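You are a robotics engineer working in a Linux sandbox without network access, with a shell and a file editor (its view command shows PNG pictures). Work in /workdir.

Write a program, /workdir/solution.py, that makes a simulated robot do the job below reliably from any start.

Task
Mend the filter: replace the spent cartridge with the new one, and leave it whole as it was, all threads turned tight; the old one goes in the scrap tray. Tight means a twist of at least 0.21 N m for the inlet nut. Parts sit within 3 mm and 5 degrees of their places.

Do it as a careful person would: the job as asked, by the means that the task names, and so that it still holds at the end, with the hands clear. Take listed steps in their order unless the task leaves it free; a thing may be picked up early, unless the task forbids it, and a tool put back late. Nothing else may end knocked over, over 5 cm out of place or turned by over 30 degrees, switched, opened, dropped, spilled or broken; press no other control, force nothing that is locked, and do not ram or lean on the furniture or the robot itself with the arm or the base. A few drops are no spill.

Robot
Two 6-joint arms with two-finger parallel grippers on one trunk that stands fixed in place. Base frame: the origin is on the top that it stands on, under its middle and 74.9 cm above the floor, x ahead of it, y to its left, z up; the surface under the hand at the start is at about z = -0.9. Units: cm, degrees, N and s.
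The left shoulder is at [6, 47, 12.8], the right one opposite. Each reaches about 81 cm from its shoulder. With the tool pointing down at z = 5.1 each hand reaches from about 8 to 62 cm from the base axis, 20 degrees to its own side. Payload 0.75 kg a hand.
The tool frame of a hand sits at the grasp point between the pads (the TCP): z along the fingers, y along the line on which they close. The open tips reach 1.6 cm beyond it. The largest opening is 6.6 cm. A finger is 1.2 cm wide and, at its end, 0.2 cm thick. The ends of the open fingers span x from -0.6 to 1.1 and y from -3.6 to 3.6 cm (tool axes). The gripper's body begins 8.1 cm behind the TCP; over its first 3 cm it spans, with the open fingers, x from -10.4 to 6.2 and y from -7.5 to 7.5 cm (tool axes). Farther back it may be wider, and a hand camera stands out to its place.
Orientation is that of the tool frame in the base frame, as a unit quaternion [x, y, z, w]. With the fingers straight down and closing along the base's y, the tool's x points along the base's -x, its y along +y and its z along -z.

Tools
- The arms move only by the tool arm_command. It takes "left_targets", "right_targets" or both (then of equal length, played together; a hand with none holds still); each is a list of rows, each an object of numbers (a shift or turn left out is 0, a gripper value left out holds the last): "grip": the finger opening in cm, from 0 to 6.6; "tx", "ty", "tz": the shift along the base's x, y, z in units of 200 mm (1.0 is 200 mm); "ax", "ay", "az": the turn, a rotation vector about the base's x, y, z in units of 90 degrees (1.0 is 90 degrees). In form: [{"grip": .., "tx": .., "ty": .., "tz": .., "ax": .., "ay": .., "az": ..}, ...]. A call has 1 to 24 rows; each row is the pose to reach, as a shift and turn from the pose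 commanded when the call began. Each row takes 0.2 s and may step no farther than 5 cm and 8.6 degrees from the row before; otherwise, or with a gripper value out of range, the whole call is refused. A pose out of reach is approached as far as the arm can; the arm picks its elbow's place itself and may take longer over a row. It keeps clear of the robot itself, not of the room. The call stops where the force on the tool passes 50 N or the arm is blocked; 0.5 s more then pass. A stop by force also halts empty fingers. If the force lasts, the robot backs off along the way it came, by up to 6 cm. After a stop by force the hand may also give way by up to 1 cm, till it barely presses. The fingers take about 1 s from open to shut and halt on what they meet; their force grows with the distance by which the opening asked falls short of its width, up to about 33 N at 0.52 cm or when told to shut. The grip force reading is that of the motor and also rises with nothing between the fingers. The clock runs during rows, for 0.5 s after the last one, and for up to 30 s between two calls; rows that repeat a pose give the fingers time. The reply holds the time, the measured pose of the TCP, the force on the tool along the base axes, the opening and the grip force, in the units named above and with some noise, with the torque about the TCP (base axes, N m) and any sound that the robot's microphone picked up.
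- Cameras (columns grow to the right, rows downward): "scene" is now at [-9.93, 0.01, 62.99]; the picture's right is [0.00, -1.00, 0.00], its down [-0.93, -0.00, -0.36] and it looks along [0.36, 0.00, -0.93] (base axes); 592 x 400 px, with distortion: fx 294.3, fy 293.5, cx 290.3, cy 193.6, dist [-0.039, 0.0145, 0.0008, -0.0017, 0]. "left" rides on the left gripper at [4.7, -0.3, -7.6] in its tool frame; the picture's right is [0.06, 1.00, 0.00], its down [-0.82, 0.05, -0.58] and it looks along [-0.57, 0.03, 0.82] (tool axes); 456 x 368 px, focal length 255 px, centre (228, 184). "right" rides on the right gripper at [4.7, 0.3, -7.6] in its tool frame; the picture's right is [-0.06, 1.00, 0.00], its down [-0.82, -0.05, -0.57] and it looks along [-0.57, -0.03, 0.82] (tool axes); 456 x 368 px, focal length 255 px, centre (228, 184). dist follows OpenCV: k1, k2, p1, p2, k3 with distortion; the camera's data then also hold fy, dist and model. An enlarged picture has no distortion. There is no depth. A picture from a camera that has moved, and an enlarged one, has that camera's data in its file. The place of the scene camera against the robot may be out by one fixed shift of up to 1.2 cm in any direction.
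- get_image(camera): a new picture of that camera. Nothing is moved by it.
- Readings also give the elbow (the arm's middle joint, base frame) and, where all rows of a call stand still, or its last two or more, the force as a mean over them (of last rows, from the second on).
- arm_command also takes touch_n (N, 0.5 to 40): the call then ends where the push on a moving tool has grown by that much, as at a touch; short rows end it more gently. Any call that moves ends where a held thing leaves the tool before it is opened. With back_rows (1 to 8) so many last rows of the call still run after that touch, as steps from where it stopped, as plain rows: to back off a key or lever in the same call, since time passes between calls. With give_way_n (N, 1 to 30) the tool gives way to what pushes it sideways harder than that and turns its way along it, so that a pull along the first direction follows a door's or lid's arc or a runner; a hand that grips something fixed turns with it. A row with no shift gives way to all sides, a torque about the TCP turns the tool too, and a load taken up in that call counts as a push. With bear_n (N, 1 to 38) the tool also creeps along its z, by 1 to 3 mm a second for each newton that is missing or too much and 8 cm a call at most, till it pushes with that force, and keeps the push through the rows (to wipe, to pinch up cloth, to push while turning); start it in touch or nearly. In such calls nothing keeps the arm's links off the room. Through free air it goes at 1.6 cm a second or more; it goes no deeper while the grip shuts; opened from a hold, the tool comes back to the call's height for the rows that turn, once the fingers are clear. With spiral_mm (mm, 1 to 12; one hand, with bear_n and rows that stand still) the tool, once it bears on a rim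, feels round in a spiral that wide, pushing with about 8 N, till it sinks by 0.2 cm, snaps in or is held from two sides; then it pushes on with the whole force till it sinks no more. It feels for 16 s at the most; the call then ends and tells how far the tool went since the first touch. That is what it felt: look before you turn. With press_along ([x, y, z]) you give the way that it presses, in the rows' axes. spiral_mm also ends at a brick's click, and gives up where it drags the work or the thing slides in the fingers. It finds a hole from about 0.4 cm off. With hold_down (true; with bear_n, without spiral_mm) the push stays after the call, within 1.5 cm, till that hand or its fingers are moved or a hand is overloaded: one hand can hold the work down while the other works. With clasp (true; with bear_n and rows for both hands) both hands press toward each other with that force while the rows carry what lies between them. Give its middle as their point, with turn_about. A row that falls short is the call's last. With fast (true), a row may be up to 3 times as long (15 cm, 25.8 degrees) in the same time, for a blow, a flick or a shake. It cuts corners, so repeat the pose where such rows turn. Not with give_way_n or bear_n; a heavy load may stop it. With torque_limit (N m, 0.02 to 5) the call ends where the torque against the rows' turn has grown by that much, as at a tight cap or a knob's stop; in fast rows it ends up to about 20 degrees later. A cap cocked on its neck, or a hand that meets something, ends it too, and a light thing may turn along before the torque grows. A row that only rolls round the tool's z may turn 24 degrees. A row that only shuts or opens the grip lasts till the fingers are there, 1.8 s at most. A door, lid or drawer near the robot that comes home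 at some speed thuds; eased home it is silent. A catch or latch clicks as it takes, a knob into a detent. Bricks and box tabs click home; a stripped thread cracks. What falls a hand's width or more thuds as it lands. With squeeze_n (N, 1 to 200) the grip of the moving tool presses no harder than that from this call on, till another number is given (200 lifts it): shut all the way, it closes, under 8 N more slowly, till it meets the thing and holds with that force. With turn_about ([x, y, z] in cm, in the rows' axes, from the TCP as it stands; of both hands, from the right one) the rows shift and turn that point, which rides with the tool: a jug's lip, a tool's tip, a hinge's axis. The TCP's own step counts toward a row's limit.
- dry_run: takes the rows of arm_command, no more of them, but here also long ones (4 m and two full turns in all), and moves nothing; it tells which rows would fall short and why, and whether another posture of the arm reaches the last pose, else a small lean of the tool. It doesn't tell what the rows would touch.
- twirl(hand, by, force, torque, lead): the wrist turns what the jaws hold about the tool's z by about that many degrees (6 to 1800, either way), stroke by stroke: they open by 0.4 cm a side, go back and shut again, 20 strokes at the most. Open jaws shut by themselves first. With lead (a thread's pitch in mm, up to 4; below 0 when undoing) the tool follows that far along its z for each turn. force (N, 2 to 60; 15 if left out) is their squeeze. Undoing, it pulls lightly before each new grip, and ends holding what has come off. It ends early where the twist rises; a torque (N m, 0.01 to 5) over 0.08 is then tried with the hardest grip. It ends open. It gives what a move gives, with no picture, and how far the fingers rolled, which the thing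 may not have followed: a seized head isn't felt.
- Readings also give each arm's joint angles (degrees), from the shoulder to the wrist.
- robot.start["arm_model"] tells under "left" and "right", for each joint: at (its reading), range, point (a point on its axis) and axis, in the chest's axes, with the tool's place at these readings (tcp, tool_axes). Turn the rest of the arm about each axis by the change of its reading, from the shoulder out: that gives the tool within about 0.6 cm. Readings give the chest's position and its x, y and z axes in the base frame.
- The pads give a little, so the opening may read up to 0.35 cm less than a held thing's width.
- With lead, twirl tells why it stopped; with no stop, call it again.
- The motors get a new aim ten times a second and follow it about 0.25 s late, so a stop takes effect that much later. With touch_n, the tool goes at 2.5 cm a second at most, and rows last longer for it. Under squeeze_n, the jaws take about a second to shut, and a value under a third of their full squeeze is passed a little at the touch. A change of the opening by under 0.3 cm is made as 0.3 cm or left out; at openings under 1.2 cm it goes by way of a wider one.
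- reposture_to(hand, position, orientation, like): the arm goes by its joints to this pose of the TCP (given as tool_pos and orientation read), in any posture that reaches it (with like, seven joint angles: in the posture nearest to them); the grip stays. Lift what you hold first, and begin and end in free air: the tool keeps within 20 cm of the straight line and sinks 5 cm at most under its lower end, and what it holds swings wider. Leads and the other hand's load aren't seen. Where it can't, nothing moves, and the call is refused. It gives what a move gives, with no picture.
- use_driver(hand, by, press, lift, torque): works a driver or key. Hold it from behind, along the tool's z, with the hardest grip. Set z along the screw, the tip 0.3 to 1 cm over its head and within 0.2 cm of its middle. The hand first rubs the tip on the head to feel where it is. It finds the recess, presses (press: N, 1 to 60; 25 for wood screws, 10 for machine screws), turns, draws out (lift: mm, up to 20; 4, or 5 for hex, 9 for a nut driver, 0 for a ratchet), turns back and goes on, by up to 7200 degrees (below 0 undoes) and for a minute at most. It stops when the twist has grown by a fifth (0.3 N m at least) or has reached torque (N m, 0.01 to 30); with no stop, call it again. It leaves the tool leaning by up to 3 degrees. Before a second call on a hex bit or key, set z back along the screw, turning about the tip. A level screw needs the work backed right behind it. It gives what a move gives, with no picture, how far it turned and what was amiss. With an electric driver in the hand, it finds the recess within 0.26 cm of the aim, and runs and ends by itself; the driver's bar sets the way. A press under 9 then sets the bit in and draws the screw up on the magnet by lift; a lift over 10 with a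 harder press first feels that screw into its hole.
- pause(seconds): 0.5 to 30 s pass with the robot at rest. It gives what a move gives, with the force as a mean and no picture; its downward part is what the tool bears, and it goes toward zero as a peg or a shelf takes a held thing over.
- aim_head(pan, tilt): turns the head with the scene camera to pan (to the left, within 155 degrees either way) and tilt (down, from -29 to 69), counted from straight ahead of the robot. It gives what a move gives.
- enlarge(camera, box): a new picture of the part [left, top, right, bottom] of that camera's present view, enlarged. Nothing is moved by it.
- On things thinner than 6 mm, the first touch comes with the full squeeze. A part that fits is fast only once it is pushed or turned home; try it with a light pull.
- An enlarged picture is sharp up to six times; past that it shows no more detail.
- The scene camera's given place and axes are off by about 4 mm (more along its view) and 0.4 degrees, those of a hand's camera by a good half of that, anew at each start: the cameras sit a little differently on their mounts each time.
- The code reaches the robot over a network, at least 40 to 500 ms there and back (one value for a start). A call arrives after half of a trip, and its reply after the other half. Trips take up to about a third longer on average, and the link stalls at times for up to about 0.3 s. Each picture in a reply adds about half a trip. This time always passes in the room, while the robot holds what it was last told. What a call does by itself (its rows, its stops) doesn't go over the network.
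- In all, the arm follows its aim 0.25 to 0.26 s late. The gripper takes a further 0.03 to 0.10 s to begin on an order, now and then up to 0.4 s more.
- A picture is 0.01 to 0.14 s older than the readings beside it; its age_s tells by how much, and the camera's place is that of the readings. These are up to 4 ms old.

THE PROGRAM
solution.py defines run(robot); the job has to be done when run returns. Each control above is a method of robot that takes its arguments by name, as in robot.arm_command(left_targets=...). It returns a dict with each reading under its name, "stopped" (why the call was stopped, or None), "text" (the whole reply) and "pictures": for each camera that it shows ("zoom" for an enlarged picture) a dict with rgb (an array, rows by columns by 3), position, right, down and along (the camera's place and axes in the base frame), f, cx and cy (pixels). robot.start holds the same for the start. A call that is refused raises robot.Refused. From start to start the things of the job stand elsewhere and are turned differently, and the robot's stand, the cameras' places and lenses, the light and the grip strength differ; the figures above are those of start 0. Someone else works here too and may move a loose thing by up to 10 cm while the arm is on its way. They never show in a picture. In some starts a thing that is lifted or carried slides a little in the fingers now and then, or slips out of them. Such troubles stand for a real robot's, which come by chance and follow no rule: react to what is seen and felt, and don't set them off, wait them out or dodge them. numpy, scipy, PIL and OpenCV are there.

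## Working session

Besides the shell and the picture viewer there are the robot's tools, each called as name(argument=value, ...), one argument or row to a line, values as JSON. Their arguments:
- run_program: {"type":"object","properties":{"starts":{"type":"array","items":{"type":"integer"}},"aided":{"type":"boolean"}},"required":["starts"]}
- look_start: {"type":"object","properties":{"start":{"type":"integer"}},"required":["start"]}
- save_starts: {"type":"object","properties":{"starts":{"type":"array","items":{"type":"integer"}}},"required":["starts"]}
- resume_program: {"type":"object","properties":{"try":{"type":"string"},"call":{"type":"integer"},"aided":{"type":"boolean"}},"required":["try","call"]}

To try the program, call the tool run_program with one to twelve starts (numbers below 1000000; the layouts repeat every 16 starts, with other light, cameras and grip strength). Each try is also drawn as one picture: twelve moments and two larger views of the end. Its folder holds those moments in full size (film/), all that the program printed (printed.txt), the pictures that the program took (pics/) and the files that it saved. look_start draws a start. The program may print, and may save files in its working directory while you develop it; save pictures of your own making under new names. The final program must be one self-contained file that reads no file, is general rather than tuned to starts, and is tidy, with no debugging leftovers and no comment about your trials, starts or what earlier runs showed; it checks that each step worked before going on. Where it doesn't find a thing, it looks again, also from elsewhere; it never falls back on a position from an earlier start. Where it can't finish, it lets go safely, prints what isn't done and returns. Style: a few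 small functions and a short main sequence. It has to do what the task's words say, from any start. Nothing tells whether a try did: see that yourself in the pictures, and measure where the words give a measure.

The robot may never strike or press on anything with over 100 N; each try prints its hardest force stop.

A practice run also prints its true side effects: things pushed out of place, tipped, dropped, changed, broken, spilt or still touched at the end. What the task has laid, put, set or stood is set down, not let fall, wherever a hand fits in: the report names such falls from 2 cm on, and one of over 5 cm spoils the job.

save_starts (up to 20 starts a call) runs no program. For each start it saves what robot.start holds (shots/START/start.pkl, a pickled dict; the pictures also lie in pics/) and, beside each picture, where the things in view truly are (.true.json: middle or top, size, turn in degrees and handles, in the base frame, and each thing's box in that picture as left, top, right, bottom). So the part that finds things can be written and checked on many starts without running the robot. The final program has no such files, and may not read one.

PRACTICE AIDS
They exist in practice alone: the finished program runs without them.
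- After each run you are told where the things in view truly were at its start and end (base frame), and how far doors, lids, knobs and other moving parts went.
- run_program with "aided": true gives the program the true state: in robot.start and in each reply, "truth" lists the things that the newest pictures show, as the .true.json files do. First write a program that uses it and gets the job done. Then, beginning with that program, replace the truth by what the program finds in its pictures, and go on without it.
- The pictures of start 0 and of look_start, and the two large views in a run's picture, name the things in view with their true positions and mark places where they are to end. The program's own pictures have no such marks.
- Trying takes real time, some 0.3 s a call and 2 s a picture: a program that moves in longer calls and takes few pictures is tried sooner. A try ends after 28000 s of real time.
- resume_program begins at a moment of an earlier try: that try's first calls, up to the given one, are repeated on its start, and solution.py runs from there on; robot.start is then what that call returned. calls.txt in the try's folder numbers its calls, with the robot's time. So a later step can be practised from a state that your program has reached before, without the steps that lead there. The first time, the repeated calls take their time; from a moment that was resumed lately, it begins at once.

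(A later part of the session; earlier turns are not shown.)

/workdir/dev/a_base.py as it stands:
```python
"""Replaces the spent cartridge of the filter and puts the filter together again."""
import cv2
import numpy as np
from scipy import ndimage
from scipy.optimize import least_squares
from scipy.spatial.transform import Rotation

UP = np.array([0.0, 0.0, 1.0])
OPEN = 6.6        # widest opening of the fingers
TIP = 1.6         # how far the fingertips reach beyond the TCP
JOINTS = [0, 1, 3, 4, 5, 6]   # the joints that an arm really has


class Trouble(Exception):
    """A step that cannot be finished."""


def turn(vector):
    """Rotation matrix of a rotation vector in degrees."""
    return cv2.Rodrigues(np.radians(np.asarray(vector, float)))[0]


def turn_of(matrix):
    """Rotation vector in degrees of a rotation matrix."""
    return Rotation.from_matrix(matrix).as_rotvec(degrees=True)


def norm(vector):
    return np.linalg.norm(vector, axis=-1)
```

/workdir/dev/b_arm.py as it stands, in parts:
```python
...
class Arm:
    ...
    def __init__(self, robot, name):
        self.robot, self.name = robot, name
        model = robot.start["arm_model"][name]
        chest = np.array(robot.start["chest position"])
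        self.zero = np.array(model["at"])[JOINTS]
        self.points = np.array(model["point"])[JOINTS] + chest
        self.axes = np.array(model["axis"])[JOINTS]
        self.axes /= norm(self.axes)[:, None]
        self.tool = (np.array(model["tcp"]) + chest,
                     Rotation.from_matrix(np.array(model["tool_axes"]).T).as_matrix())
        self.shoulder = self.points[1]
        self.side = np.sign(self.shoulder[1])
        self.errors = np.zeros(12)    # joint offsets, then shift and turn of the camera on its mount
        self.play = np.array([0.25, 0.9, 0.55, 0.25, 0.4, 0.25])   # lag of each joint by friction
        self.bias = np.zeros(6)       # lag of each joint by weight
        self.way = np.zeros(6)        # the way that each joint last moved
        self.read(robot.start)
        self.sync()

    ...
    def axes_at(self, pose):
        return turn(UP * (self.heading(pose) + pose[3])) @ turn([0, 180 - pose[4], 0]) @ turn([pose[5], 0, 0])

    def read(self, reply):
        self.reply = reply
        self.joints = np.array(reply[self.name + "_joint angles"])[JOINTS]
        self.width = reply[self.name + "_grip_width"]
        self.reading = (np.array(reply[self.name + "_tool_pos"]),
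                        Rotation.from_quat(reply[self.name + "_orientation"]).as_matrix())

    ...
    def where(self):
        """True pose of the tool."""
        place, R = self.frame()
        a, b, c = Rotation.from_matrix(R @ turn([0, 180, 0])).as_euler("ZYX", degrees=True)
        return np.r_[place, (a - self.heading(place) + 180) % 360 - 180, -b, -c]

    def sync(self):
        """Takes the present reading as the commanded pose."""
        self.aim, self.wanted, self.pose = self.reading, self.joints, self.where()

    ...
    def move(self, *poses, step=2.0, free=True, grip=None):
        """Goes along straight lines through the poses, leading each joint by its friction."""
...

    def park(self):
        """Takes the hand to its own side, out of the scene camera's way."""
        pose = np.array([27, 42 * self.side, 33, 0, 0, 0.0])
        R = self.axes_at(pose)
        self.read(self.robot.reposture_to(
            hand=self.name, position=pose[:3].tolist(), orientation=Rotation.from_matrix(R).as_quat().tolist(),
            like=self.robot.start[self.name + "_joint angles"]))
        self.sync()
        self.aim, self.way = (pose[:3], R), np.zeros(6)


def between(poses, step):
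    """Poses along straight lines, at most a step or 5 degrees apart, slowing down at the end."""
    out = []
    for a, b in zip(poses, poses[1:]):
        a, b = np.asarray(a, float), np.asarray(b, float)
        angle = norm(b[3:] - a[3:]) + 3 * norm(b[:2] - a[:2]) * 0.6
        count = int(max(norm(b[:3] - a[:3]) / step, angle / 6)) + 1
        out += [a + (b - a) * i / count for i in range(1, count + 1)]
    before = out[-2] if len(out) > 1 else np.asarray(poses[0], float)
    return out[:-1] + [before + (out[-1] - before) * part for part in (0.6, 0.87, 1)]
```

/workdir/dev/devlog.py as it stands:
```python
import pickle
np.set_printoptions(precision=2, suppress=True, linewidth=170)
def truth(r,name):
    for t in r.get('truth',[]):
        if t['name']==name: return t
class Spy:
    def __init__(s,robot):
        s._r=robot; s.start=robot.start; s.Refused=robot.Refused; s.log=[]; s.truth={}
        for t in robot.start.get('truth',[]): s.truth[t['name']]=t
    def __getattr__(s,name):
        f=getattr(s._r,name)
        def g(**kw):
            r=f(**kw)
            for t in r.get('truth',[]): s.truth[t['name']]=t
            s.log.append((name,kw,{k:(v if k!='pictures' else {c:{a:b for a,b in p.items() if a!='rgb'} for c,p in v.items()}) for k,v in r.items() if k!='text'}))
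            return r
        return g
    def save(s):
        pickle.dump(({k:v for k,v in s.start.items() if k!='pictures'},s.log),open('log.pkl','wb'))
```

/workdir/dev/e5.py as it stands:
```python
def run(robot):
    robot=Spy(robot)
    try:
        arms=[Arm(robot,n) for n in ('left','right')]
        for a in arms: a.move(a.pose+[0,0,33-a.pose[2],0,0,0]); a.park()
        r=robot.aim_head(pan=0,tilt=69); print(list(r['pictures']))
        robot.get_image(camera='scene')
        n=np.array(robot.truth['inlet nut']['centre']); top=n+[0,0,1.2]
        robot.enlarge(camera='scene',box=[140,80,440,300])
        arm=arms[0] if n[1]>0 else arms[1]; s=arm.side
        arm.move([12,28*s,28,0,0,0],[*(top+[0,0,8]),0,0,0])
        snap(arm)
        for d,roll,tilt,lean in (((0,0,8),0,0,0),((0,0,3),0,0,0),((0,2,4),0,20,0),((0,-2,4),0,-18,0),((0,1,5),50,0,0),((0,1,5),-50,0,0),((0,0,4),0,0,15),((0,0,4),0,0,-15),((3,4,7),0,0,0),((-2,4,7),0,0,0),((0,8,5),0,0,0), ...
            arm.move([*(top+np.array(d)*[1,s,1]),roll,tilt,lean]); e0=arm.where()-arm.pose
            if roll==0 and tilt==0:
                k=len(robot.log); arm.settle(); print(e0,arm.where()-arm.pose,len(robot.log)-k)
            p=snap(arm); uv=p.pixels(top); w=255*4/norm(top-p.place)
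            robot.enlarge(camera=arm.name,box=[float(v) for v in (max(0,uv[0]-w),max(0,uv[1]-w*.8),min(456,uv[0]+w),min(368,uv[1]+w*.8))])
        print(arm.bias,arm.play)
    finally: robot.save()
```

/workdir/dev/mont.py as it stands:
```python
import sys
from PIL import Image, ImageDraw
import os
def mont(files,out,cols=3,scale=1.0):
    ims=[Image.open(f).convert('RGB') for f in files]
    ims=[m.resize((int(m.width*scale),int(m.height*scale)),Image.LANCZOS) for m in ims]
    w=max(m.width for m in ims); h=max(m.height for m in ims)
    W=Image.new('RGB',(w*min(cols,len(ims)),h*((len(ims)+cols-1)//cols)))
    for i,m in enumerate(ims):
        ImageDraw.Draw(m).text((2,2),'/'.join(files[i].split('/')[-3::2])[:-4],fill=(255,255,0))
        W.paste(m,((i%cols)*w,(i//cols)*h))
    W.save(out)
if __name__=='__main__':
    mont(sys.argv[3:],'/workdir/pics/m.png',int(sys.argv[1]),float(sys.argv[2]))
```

run_program(
  starts=[17,18,19,20,21,22,23,24],
  aided=true,
)

```text
start 17: the program crashed; ended at 3 s after 2 calls; force stops 0; side effects: none; picture: runs/013_start17/film.png
truly, at the start (base frame, cm): new cartridge middle [8.6, -9.6, 1.2], turned -152.0 degrees; filter housing middle [17.4, 9.0, 7.8], turned -94.0 degrees; inlet nut middle [17.4, 9.0, 13.7], turned 126.0 degrees; scrap top [12.1, -25.8, -0.2], turned -94.0 degrees; leaflet middle [44.8, 6.5, 13.4], turned -114.0 degrees; scrap tray middle [12.1, -25.8, 1.1], turned -94.0 degrees
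truly, at the end (base frame, cm): new cartridge middle [8.6, -9.6, 1.2], turned -152.0 degrees; filter housing middle [17.4, 9.0, 7.8], turned -94.0 degrees; inlet nut middle [17.4, 9.0, 13.7], turned 126.0 degrees; scrap top [12.1, -25.8, -0.2], turned -94.0 degrees; leaflet middle [44.8, 6.5, 13.4], turned -114.0 degrees; scrap tray middle [12.1, -25.8, 1.1], turned -94.0 degrees
Traceback (most recent call last):
  File "solution.py", line 267, in run
    for a in arms: a.move(a.pose+[0,0,33-a.pose[2],0,0,0]); a.park()
                   ~~~~~~^^^^^^^^^^^^^^^^^^^^^^^^^^^^^^^^^
  File "solution.py", line 146, in move
    joints = self.joints_for(pose)
  File "solution.py", line 134, in joints_for
    return self.inverse(pose[:3], self.axes_at(pose), self.wanted + offsets) - offsets
           ~~~~~~~~~~~~^^^^^^^^^^^^^^^^^^^^^^^^^^^^^^^^^^^^^^^^^^^^^^^^^^^^^
  File "solution.py", line 79, in inverse
    raise Trouble(f"the {self.name} hand cannot reach {np.round(place, 1)}")
<run_path>.Trouble: the right hand cannot reach [28.6 -5.1 31. ]

start 18: the program ran to its end; ended at 88 s after 70 calls; force stops 0; side effects: none; picture: runs/013_start18/film.png
truly, at the start (base frame, cm): new cartridge middle [9.3, -7.4, 1.3], turned -179.0 degrees; filter housing middle [12.4, 10.3, 8.2], turned -90.0 degrees; inlet nut middle [12.4, 10.3, 14.2], turned -90.0 degrees; scrap top [9.2, -24.6, -0.2], turned -90.0 degrees; leaflet middle [33.6, 14.0, 13.4], turned -75.0 degrees; scrap tray middle [9.2, -24.6, 1.2], turned -90.0 degrees
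truly, at the end (base frame, cm): new cartridge middle [9.3, -7.4, 1.3], turned -179.0 degrees; filter housing middle [12.4, 10.3, 8.2], turned -90.0 degrees; inlet nut middle [12.4, 10.3, 14.2], turned -90.0 degrees; scrap top [9.2, -24.6, -0.2], turned -90.0 degrees; leaflet middle [33.6, 14.0, 13.4], turned -75.0 degrees; scrap tray middle [9.2, -24.6, 1.2], turned -90.0 degrees
[]
[-0.09 -0.28 -0.46 -0.14 -0.59  0.19] [ 0.02  0.01 -0.13  0.03 -0.38 -0.28] 2
[ 0.12  0.07  0.23 -0.14  0.34 -0.13] [-0.02  0.01  0.08 -0.24 -0.1   0.24] 2
[ 0.09 -0.07  0.08 -0.31 -0.05 -0.08] [ 0.01 -0.05  0.1  -0.05 -0.24  0.07] 3
[-0.06  0.12 -0.11  0.07 -0.27  0.21] [-0.03  0.02 -0.03  0.08  0.19 -0.32] 5
[-0.02  0.06 -0.09 -0.21 -0.37 -0.3 ] [-0.02 -0.04  0.07  0.09  0.02 -0.16] 3
[ 0.07 -0.03  0.    0.06  0.17 -0.15] [-0.01  0.04 -0.06 -0.39 -0.02  0.32] 1
[-0.01  0.05  0.2   0.22  0.04 -0.32] [ 0.04  0.02 -0.01 -0.03 -0.07 -0.09] 5
[-0.09 -1.09 -0.21  0.3  -0.18  0.12] [0.14 0.76 0.45 0.24 0.16 0.25]

start 19: the program ran to its end; ended at 80 s after 62 calls; force stops 0; side effects: none; picture: runs/013_start19/film.png
truly, at the start (base frame, cm): new cartridge middle [16.7, -8.2, 1.0], turned 142.0 degrees; filter housing middle [14.4, 8.7, 7.7], turned -99.0 degrees; inlet nut middle [14.4, 8.7, 13.5], turned 56.0 degrees; scrap top [5.8, -25.4, -0.5], turned -99.0 degrees; leaflet middle [44.2, 17.0, 11.6], turned -104.0 degrees; scrap tray middle [5.8, -25.4, 0.8], turned -99.0 degrees
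truly, at the end (base frame, cm): new cartridge middle [16.7, -8.2, 1.0], turned 142.0 degrees; filter housing middle [14.4, 8.7, 7.7], turned -99.0 degrees; inlet nut middle [14.4, 8.7, 13.5], turned 56.0 degrees; scrap top [5.8, -25.4, -0.5], turned -99.0 degrees; leaflet middle [44.2, 17.0, 11.6], turned -104.0 degrees; scrap tray middle [5.8, -25.4, 0.8], turned -99.0 degrees
[]
[-0.04 -0.32 -0.65 -0.17 -0.91  0.15] [ 0.05 -0.01 -0.12  0.25 -0.   -0.  ] 3
[ 0.06  0.05  0.49 -0.42  0.39  0.12] [-0.01  0.01 -0.07 -0.24  0.02 -0.16] 4
[ 0.09 -0.04  0.   -0.21 -0.23  0.09] [ 0.03 -0.04 -0.1   0.04 -0.24 -0.07] 2
[-0.12  0.3   0.04  0.41 -0.49  0.23] [-0.02 -0.05  0.05 -0.04  0.16 -0.18] 2
[-0.09  0.08  0.    0.04 -0.09  0.07] [ 0.01  0.04 -0.11 -0.16  0.09 -0.07] 2
[-0.03 -0.04  0.02  0.56  0.18 -0.15] [-0.03 -0.04  0.02  0.56  0.18 -0.15] 0
[ 0.05 -0.02  0.12 -0.26  0.43 -0.19] [ 0.05 -0.02  0.12 -0.26  0.43 -0.19] 0
[-0.1  -1.09 -0.22  0.2  -0.11 -0.2 ] [0.14 0.83 0.47 0.14 0.13 0.15]

start 20: the program crashed; ended at 4 s after 2 calls; force stops 0; side effects: none; picture: runs/013_start20/film.png
truly, at the start (base frame, cm): new cartridge middle [8.3, -9.4, 1.8], turned 59.0 degrees; filter housing middle [10.7, 9.0, 8.7], turned -96.0 degrees; inlet nut middle [10.7, 9.0, 14.9], turned -139.0 degrees; scrap top [4.3, -25.5, 0.4], turned -96.0 degrees; leaflet middle [35.3, -0.8, 13.3], turned -84.0 degrees; scrap tray middle [4.3, -25.5, 1.8], turned -96.0 degrees
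truly, at the end (base frame, cm): new cartridge middle [8.3, -9.4, 1.8], turned 59.0 degrees; filter housing middle [10.7, 9.0, 8.7], turned -96.0 degrees; inlet nut middle [10.7, 9.0, 14.9], turned -139.0 degrees; scrap top [4.3, -25.5, 0.4], turned -96.0 degrees; leaflet middle [35.3, -0.8, 13.3], turned -84.0 degrees; scrap tray middle [4.3, -25.5, 1.8], turned -96.0 degrees
Traceback (most recent call last):
  File "solution.py", line 267, in run
    for a in arms: a.move(a.pose+[0,0,33-a.pose[2],0,0,0]); a.park()
                   ~~~~~~^^^^^^^^^^^^^^^^^^^^^^^^^^^^^^^^^
  File "solution.py", line 146, in move
    joints = self.joints_for(pose)
  File "solution.py", line 134, in joints_for
    return self.inverse(pose[:3], self.axes_at(pose), self.wanted + offsets) - offsets
           ~~~~~~~~~~~~^^^^^^^^^^^^^^^^^^^^^^^^^^^^^^^^^^^^^^^^^^^^^^^^^^^^^
  File "solution.py", line 79, in inverse
    raise Trouble(f"the {self.name} hand cannot reach {np.round(place, 1)}")
<run_path>.Trouble: the right hand cannot reach [28.  -7.5 32.8]

start 21: the program ran to its end; ended at 82 s after 60 calls; force stops 0; side effects: none; picture: runs/013_start21/film.png
truly, at the start (base frame, cm): new cartridge middle [27.8, 7.3, 0.9], turned -83.0 degrees; filter housing middle [19.8, 11.9, 7.6], turned -93.0 degrees; inlet nut middle [19.8, 11.9, 13.7], turned 64.0 degrees; scrap top [15.2, -22.9, -0.6], turned -93.0 degrees; leaflet middle [43.9, -2.3, 11.5], turned -89.0 degrees; scrap tray middle [15.2, -22.9, 0.7], turned -93.0 degrees
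truly, at the end (base frame, cm): new cartridge middle [27.8, 7.3, 0.9], turned -83.0 degrees; filter housing middle [19.8, 11.9, 7.6], turned -93.0 degrees; inlet nut middle [19.8, 11.9, 13.7], turned 64.0 degrees; scrap top [15.2, -22.9, -0.6], turned -93.0 degrees; leaflet middle [43.9, -2.3, 11.5], turned -89.0 degrees; scrap tray middle [15.2, -22.9, 0.7], turned -93.0 degrees
[]
[ 0.18 -0.1  -0.6  -0.48 -0.48 -0.09] [ 0.03  0.02  0.09  0.08  0.19 -0.13] 3
[-0.1   0.   -0.08  0.28  0.09 -0.06] [ 0.03 -0.04 -0.06  0.11 -0.19  0.13] 4
[ 0.   -0.03 -0.02 -0.16 -0.08  0.37] [ 0.   -0.03 -0.02 -0.16 -0.08  0.37] 0
[-0.02  0.12  0.19  0.29 -0.04  0.18] [ 0.01 -0.05  0.03 -0.11  0.21 -0.17] 1
[-0.01 -0.04  0.07 -0.09  0.27  0.24] [-0.01 -0.04  0.07 -0.09  0.27  0.24] 0
[ 0.04 -0.04  0.02 -0.21 -0.19  0.13] [ 0.04 -0.04  0.02 -0.21 -0.19  0.13] 0
[-0.2  -0.04  0.11  0.03  0.13 -0.22] [ 0.02  0.05  0.01 -0.1   0.1  -0.06] 3
[-0.04 -1.   -0.19  0.12  0.04  0.05] [0.1  0.73 0.44 0.12 0.18 0.32]

start 22: the program ran to its end; ended at 71 s after 61 calls; force stops 0; side effects: none; picture: runs/013_start22/film.png
truly, at the start (base frame, cm): new cartridge middle [12.8, -8.5, 1.2], turned -123.0 degrees; filter housing middle [12.6, 12.6, 8.2], turned -100.0 degrees; inlet nut middle [12.6, 12.6, 14.5], turned -37.0 degrees; scrap top [3.7, -21.4, -0.3], turned -100.0 degrees; leaflet middle [39.3, 14.1, 12.4], turned -118.0 degrees
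truly, at the end (base frame, cm): new cartridge middle [12.8, -8.5, 1.2], turned -123.0 degrees; filter housing middle [12.6, 12.6, 8.2], turned -100.0 degrees; inlet nut middle [12.6, 12.6, 14.5], turned -37.0 degrees; scrap top [3.7, -21.4, -0.3], turned -100.0 degrees; leaflet middle [39.3, 14.1, 12.4], turned -118.0 degrees; scrap tray middle [3.7, -21.4, 1.0], turned -100.0 degrees
[]
[-0.07 -0.25 -0.53 -0.26 -0.57  0.03] [ 0.01 -0.03  0.01  0.27 -0.27  0.22] 2
[ 0.04  0.14 -0.08 -0.08  0.22  0.26] [-0.01  0.03 -0.03 -0.03  0.09 -0.07] 2
[ 0.   -0.05  0.02 -0.2  -0.09  0.01] [ 0.   -0.05  0.02 -0.2  -0.09  0.01] 0
[ 0.    0.12 -0.01  0.12 -0.23  0.44] [ 0.01  0.04  0.05 -0.15  0.04 -0.27] 4
[-0.07  0.04  0.08 -0.16  0.09 -0.07] [-0.02  0.04 -0.01  0.17 -0.21  0.3 ] 2
[-0.05 -0.07  0.09  0.29  0.07  0.09] [ 0.    0.01 -0.08 -0.4  -0.23 -0.26] 1
[-0.1   0.05  0.09  0.39  0.3   0.2 ] [ 0.01  0.04  0.02 -0.15  0.18 -0.14] 1
[-0.19 -0.95 -0.07  0.   -0.27 -0.08] [0.17 0.64 0.44 0.22 0.19 0.1 ]

start 23: the program crashed; ended at 3 s after 2 calls; force stops 0; side effects: none; picture: runs/013_start23/film.png
truly, at the start (base frame, cm): new cartridge middle [23.7, 7.1, 1.7], turned -136.0 degrees; filter housing middle [13.4, 8.3, 8.6], turned -78.0 degrees; inlet nut middle [13.4, 8.3, 14.6], turned 46.0 degrees; scrap top [22.2, -12.8, 0.3], turned -163.0 degrees; leaflet middle [45.1, 18.4, 13.7], turned -73.0 degrees; scrap tray middle [22.2, -12.8, 1.5], turned -163.0 degrees
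truly, at the end (base frame, cm): new cartridge middle [23.7, 7.1, 1.7], turned -136.0 degrees; filter housing middle [13.4, 8.3, 8.6], turned -78.0 degrees; inlet nut middle [13.4, 8.3, 14.6], turned 46.0 degrees; scrap top [22.2, -12.8, 0.3], turned -163.0 degrees; scrap tray middle [22.2, -12.8, 1.5], turned -163.0 degrees; leaflet middle [45.1, 18.4, 13.7], turned -73.0 degrees
Traceback (most recent call last):
  File "solution.py", line 267, in run
    for a in arms: a.move(a.pose+[0,0,33-a.pose[2],0,0,0]); a.park()
                   ~~~~~~^^^^^^^^^^^^^^^^^^^^^^^^^^^^^^^^^
  File "solution.py", line 146, in move
    joints = self.joints_for(pose)
  File "solution.py", line 134, in joints_for
    return self.inverse(pose[:3], self.axes_at(pose), self.wanted + offsets) - offsets
           ~~~~~~~~~~~~^^^^^^^^^^^^^^^^^^^^^^^^^^^^^^^^^^^^^^^^^^^^^^^^^^^^^
  File "solution.py", line 79, in inverse
    raise Trouble(f"the {self.name} hand cannot reach {np.round(place, 1)}")
<run_path>.Trouble: the right hand cannot reach [28.  -7.5 32.9]

start 24: the program crashed; ended at 0 s after 0 calls; force stops 0; side effects: none; picture: runs/013_start24/film.png
truly, at the start (base frame, cm): new cartridge middle [17.5, 6.9, 1.8], turned -60.0 degrees; filter housing middle [13.8, -11.4, 8.8], turned 100.0 degrees; inlet nut middle [13.8, -11.4, 14.8], turned 40.0 degrees; scrap top [10.4, 23.6, 0.4], turned 100.0 degrees; scrap tray middle [10.4, 23.6, 1.7], turned 100.0 degrees
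truly, at the end (base frame, cm): new cartridge middle [17.5, 6.9, 1.8], turned -60.0 degrees; filter housing middle [13.8, -11.4, 8.8], turned 100.0 degrees; inlet nut middle [13.8, -11.4, 14.8], turned 40.0 degrees; scrap top [10.4, 23.6, 0.4], turned 100.0 degrees; scrap tray middle [10.4, 23.6, 1.7], turned 100.0 degrees
Traceback (most recent call last):
  File "solution.py", line 267, in run
    for a in arms: a.move(a.pose+[0,0,33-a.pose[2],0,0,0]); a.park()
                   ~~~~~~^^^^^^^^^^^^^^^^^^^^^^^^^^^^^^^^^
  File "solution.py", line 146, in move
    joints = self.joints_for(pose)
  File "solution.py", line 134, in joints_for
    return self.inverse(pose[:3], self.axes_at(pose), self.wanted + offsets) - offsets
           ~~~~~~~~~~~~^^^^^^^^^^^^^^^^^^^^^^^^^^^^^^^^^^^^^^^^^^^^^^^^^^^^^
  File "solution.py", line 79, in inverse
    raise Trouble(f"the {self.name} hand cannot reach {np.round(place, 1)}")
<run_path>.Trouble: the left hand cannot reach [28.2  6.9 32.6]
```

```bash
cd /workdir; ls runs/012_start0/pics/*.png | head -12 | xargs -n1 basename | tr '\n' ' '; F=""; for r in runs/012_start0 runs/013_start{17,19,24}; do F="$F $(ls $r/pics/*zoom.png | sed -n '2p;4p;5p;6p;8p;12p')"; done; python3 dev/mont.py 6 0.7 $F
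```

```text
000_left.png 000_right.png 000_scene.png 007_scene.png 008_zoom.png 011_left.png 015_left.png 016_zoom.png 026_left.png 027_zoom.png 030_left.png 031_zoom.png ls: cannot access 'runs/013_start17/pics/*zoom.png': No such file or directory
ls: cannot access 'runs/013_start24/pics/*zoom.png': No such file or directory
```

View /workdir/pics/m.png

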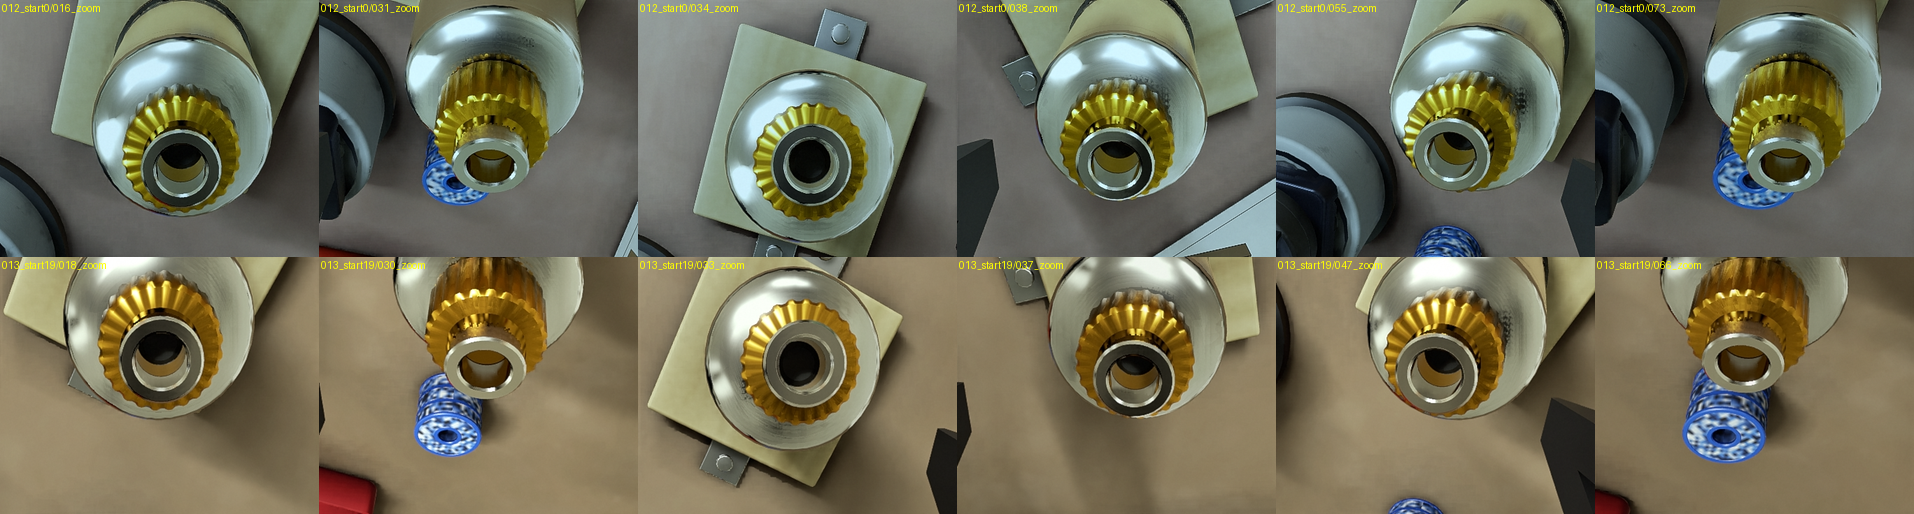

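```bash
cd /workdir; python3 - <<'EOF'
s=open('dev/b_arm.py').read()
old=s[s.index('    def park(self):'):s.index('def between')]
new='''    def park(self):
        """Takes the hand up and to its own side, out of the scene camera's way."""
        inward = (self.shoulder - self.pose[:3])[:2]
        first = np.r_[self.pose[:2] + 5 * inward / norm(inward), max(self.pose[2], min(self.pose[2] + 4, 33)), self.pose[3:]]
        pose = np.array([27, 42 * self.side, 33, 0, 0, 0.0])
        self.move(first, pose, step=3)
        R = self.axes_at(pose)
        self.read(self.robot.reposture_to(
            hand=self.name, position=pose[:3].tolist(), orientation=Rotation.from_matrix(R).as_quat().tolist(),
            like=self.reply[self.name + "_joint angles"]))
        self.sync()
        self.aim, self.way = (pose[:3], R), np.zeros(6)


'''
s=s.replace(old,new).replace("self.bias = np.zeros(6)       #","self.bias = np.array([0, -0.9, -0.2, 0, 0, 0])   #").replace("[0.25, 0.9, 0.55, 0.25, 0.4, 0.25]","[0.18, 0.78, 0.45, 0.2, 0.22, 0.22]")
open('dev/b_arm.py','w').write(s)
s=open('dev/e5.py').read()
s=s.replace("a.move(a.pose+[0,0,33-a.pose[2],0,0,0]); a.park()","a.park()").replace("; print(list(r['pictures']))","").replace("; print(e0,arm.where()-arm.pose,len(robot.log)-k)","").replace("        print(arm.bias,arm.play)\n","")
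s=s.replace("if roll==0 and tilt==0:","if False:").replace(",((0,1,7),90,0,0),((0,1,7),-90,0,0)","")
open('dev/e5.py','w').write(s)
EOF
cat dev/a_base.py dev/b_arm.py dev/c_pic.py dev/devlog.py dev/e5.py > solution.py
```

```text
(no output)
```

run_program(
  starts=[17,20,23,24,25,26,27,28,29,30,31],
  aided=true,
)

```text
start 17: the program ran to its end; ended at 54 s after 43 calls; force stops 0; side effects: none; picture: runs/014_start17/film.png
truly, at the start (base frame, cm): new cartridge middle [8.6, -9.6, 1.2], turned -152.0 degrees; filter housing middle [17.4, 9.0, 7.8], turned -94.0 degrees; inlet nut middle [17.4, 9.0, 13.7], turned 126.0 degrees; scrap top [12.1, -25.8, -0.2], turned -94.0 degrees; leaflet middle [44.8, 6.5, 13.4], turned -114.0 degrees; scrap tray middle [12.1, -25.8, 1.1], turned -94.0 degrees
truly, at the end (base frame, cm): new cartridge middle [8.6, -9.6, 1.2], turned -152.0 degrees; filter housing middle [17.4, 9.0, 7.8], turned -94.0 degrees; inlet nut middle [17.4, 9.0, 13.7], turned 126.0 degrees; scrap top [12.1, -25.8, -0.2], turned -94.0 degrees; leaflet middle [44.8, 6.5, 13.4], turned -114.0 degrees; scrap tray middle [12.1, -25.8, 1.1], turned -94.0 degrees

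start 20: the program ran to its end; ended at 55 s after 42 calls; force stops 0; side effects: none; picture: runs/014_start20/film.png
truly, at the start (base frame, cm): new cartridge middle [8.3, -9.4, 1.8], turned 59.0 degrees; filter housing middle [10.7, 9.0, 8.7], turned -96.0 degrees; inlet nut middle [10.7, 9.0, 14.9], turned -139.0 degrees; scrap top [4.3, -25.5, 0.4], turned -96.0 degrees; leaflet middle [35.3, -0.8, 13.3], turned -84.0 degrees; scrap tray middle [4.3, -25.5, 1.8], turned -96.0 degrees
truly, at the end (base frame, cm): new cartridge middle [8.3, -9.4, 1.8], turned 59.0 degrees; filter housing middle [10.7, 9.0, 8.7], turned -96.0 degrees; inlet nut middle [10.7, 9.0, 14.9], turned -139.0 degrees; scrap top [4.3, -25.5, 0.4], turned -96.0 degrees; leaflet middle [35.3, -0.8, 13.3], turned -84.0 degrees; scrap tray middle [4.3, -25.5, 1.8], turned -96.0 degrees

start 23: the program ran to its end; ended at 47 s after 42 calls; force stops 0; side effects: none; picture: runs/014_start23/film.png
truly, at the start (base frame, cm): new cartridge middle [23.7, 7.1, 1.7], turned -136.0 degrees; filter housing middle [13.4, 8.3, 8.6], turned -78.0 degrees; inlet nut middle [13.4, 8.3, 14.6], turned 46.0 degrees; scrap top [22.2, -12.8, 0.3], turned -163.0 degrees; leaflet middle [45.1, 18.4, 13.7], turned -73.0 degrees; scrap tray middle [22.2, -12.8, 1.5], turned -163.0 degrees
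truly, at the end (base frame, cm): new cartridge middle [23.7, 7.1, 1.7], turned -136.0 degrees; filter housing middle [13.4, 8.3, 8.6], turned -78.0 degrees; inlet nut middle [13.4, 8.3, 14.6], turned 46.0 degrees; scrap top [22.2, -12.8, 0.3], turned -163.0 degrees; leaflet middle [45.1, 18.4, 13.7], turned -73.0 degrees; scrap tray middle [22.2, -12.8, 1.5], turned -163.0 degrees

start 24: the program ran to its end; ended at 55 s after 42 calls; force stops 0; side effects: none; picture: runs/014_start24/film.png
truly, at the start (base frame, cm): new cartridge middle [17.5, 6.9, 1.8], turned -60.0 degrees; filter housing middle [13.8, -11.4, 8.8], turned 100.0 degrees; inlet nut middle [13.8, -11.4, 14.8], turned 40.0 degrees; scrap top [10.4, 23.6, 0.4], turned 100.0 degrees; scrap tray middle [10.4, 23.6, 1.7], turned 100.0 degrees
truly, at the end (base frame, cm): new cartridge middle [17.5, 6.9, 1.8], turned -60.0 degrees; filter housing middle [13.8, -11.4, 8.8], turned 100.0 degrees; inlet nut middle [13.8, -11.4, 14.8], turned 40.0 degrees; scrap top [10.4, 23.6, 0.4], turned 100.0 degrees; leaflet middle [-17.6, -12.3, 13.7], turned 96.0 degrees; scrap tray middle [10.4, 23.6, 1.7], turned 100.0 degrees

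start 25: the program ran to its end; ended at 50 s after 43 calls; force stops 0; side effects: none; picture: runs/014_start25/film.png
truly, at the start (base frame, cm): new cartridge middle [5.6, -9.0, 0.9], turned -131.0 degrees; filter housing middle [8.6, 4.4, 7.5], turned -93.0 degrees; inlet nut middle [8.6, 4.4, 13.3], turned 14.0 degrees; scrap top [1.7, -23.3, -0.5], turned -102.0 degrees; leaflet middle [24.5, -1.5, 11.6], turned -100.0 degrees; scrap tray middle [1.7, -23.3, 0.7], turned -102.0 degrees
truly, at the end (base frame, cm): new cartridge middle [5.6, -9.0, 0.9], turned -131.0 degrees; filter housing middle [8.6, 4.4, 7.5], turned -93.0 degrees; inlet nut middle [8.6, 4.4, 13.3], turned 14.0 degrees; scrap top [1.7, -23.3, -0.5], turned -102.0 degrees; leaflet middle [24.5, -1.5, 11.6], turned -100.0 degrees; scrap tray middle [1.7, -23.3, 0.7], turned -102.0 degrees

start 26: the program ran to its end; ended at 55 s after 42 calls; force stops 0; side effects: none; picture: runs/014_start26/film.png
truly, at the start (base frame, cm): new cartridge middle [11.0, 4.1, 1.1], turned 127.0 degrees; filter housing middle [20.3, 10.6, 7.7], turned -96.0 degrees; inlet nut middle [20.3, 10.6, 13.4], turned 51.0 degrees; scrap top [7.6, -17.1, -0.2], turned 76.0 degrees; leaflet middle [39.9, -4.1, 12.5], turned -98.0 degrees; scrap tray middle [7.6, -17.1, 1.1], turned 76.0 degrees
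truly, at the end (base frame, cm): new cartridge middle [11.0, 4.1, 1.1], turned 127.0 degrees; filter housing middle [20.3, 10.6, 7.7], turned -96.0 degrees; inlet nut middle [20.3, 10.6, 13.4], turned 51.0 degrees; scrap top [7.6, -17.1, -0.2], turned 76.0 degrees; leaflet middle [39.9, -4.1, 12.5], turned -98.0 degrees; scrap tray middle [7.6, -17.1, 1.1], turned 76.0 degrees

start 27: the program ran to its end; ended at 50 s after 42 calls; force stops 0; side effects: none; picture: runs/014_start27/film.png
truly, at the start (base frame, cm): new cartridge middle [15.0, -9.3, 1.2], turned 27.0 degrees; filter housing middle [11.9, 10.8, 7.9], turned -85.0 degrees; inlet nut middle [11.9, 10.8, 13.8], turned 128.0 degrees; scrap top [12.2, -24.3, -0.2], turned -85.0 degrees; leaflet middle [35.8, 9.7, 12.8], turned -75.0 degrees; scrap tray middle [12.2, -24.3, 1.1], turned -85.0 degrees
truly, at the end (base frame, cm): new cartridge middle [15.0, -9.3, 1.2], turned 27.0 degrees; filter housing middle [11.9, 10.8, 7.9], turned -85.0 degrees; inlet nut middle [11.9, 10.8, 13.8], turned 128.0 degrees; scrap top [12.2, -24.3, -0.2], turned -85.0 degrees; leaflet middle [35.8, 9.7, 12.8], turned -75.0 degrees; scrap tray middle [12.2, -24.3, 1.1], turned -85.0 degrees

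start 28: the program ran to its end; ended at 50 s after 43 calls; force stops 0; side effects: none; picture: runs/014_start28/film.png
truly, at the start (base frame, cm): new cartridge middle [-4.9, -14.2, 0.9], turned 50.0 degrees; filter housing middle [5.1, 9.0, 7.7], turned -93.0 degrees; inlet nut middle [5.1, 9.0, 13.5], turned -93.0 degrees; scrap top [0.4, -25.8, -0.5], turned -93.0 degrees; leaflet middle [24.5, 9.2, 12.8], turned -102.0 degrees; scrap tray middle [0.4, -25.8, 0.8], turned -93.0 degrees
truly, at the end (base frame, cm): new cartridge middle [-4.9, -14.2, 0.9], turned 50.0 degrees; filter housing middle [5.1, 9.0, 7.7], turned -93.0 degrees; inlet nut middle [5.1, 9.0, 13.5], turned -93.0 degrees; scrap top [0.4, -25.8, -0.5], turned -93.0 degrees; leaflet middle [24.5, 9.2, 12.8], turned -102.0 degrees

start 29: the program ran to its end; ended at 49 s after 43 calls; force stops 0; side effects: none; picture: runs/014_start29/film.png
truly, at the start (base frame, cm): new cartridge middle [21.3, -5.0, 1.2], turned -69.0 degrees; filter housing middle [13.2, 5.4, 7.8], turned -102.0 degrees; inlet nut middle [13.2, 5.4, 13.5], turned -5.0 degrees; scrap top [2.9, -28.1, -0.1], turned -102.0 degrees; leaflet middle [45.1, -2.5, 12.3], turned -102.0 degrees; scrap tray middle [2.9, -28.1, 1.2], turned -102.0 degrees
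truly, at the end (base frame, cm): new cartridge middle [21.3, -5.0, 1.2], turned -69.0 degrees; filter housing middle [13.2, 5.4, 7.8], turned -102.0 degrees; inlet nut middle [13.2, 5.4, 13.5], turned -5.0 degrees; scrap top [2.9, -28.1, -0.1], turned -102.0 degrees; leaflet middle [45.1, -2.5, 12.3], turned -102.0 degrees; scrap tray middle [2.9, -28.1, 1.2], turned -102.0 degrees

start 30: the program ran to its end; ended at 48 s after 42 calls; force stops 0; side effects: none; picture: runs/014_start30/film.png
truly, at the start (base frame, cm): new cartridge middle [18.6, 11.9, 1.0], turned 135.0 degrees; filter housing middle [12.1, -9.1, 7.7], turned 102.0 degrees; inlet nut middle [12.1, -9.1, 13.6], turned 7.0 degrees; scrap top [8.0, 25.8, -0.4], turned 102.0 degrees; scrap tray middle [8.0, 25.8, 1.0], turned 102.0 degrees
truly, at the end (base frame, cm): new cartridge middle [18.6, 11.9, 1.0], turned 135.0 degrees; filter housing middle [12.1, -9.1, 7.7], turned 102.0 degrees; inlet nut middle [12.1, -9.1, 13.6], turned 7.0 degrees; scrap top [8.0, 25.8, -0.4], turned 102.0 degrees; leaflet middle [-19.7, -12.4, 12.3], turned 106.0 degrees; scrap tray middle [8.0, 25.8, 1.0], turned 102.0 degrees

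start 31: the program ran to its end; ended at 46 s after 42 calls; force stops 0; side effects: none; picture: runs/014_start31/film.png
truly, at the start (base frame, cm): new cartridge middle [24.9, 11.4, 1.3], turned 72.0 degrees; filter housing middle [14.9, 10.0, 8.0], turned -101.0 degrees; inlet nut middle [14.9, 10.0, 13.7], turned -101.0 degrees; scrap top [5.3, -23.8, -0.1], turned -101.0 degrees; leaflet middle [42.1, -2.1, 12.4], turned -114.0 degrees; scrap tray middle [5.3, -23.8, 1.2], turned -101.0 degrees
truly, at the end (base frame, cm): new cartridge middle [24.9, 11.4, 1.3], turned 72.0 degrees; filter housing middle [14.9, 10.0, 8.0], turned -101.0 degrees; inlet nut middle [14.9, 10.0, 13.7], turned -101.0 degrees; scrap top [5.3, -23.8, -0.1], turned -101.0 degrees; leaflet middle [42.1, -2.1, 12.4], turned -114.0 degrees; scrap tray middle [5.3, -23.8, 1.2], turned -101.0 degrees
```

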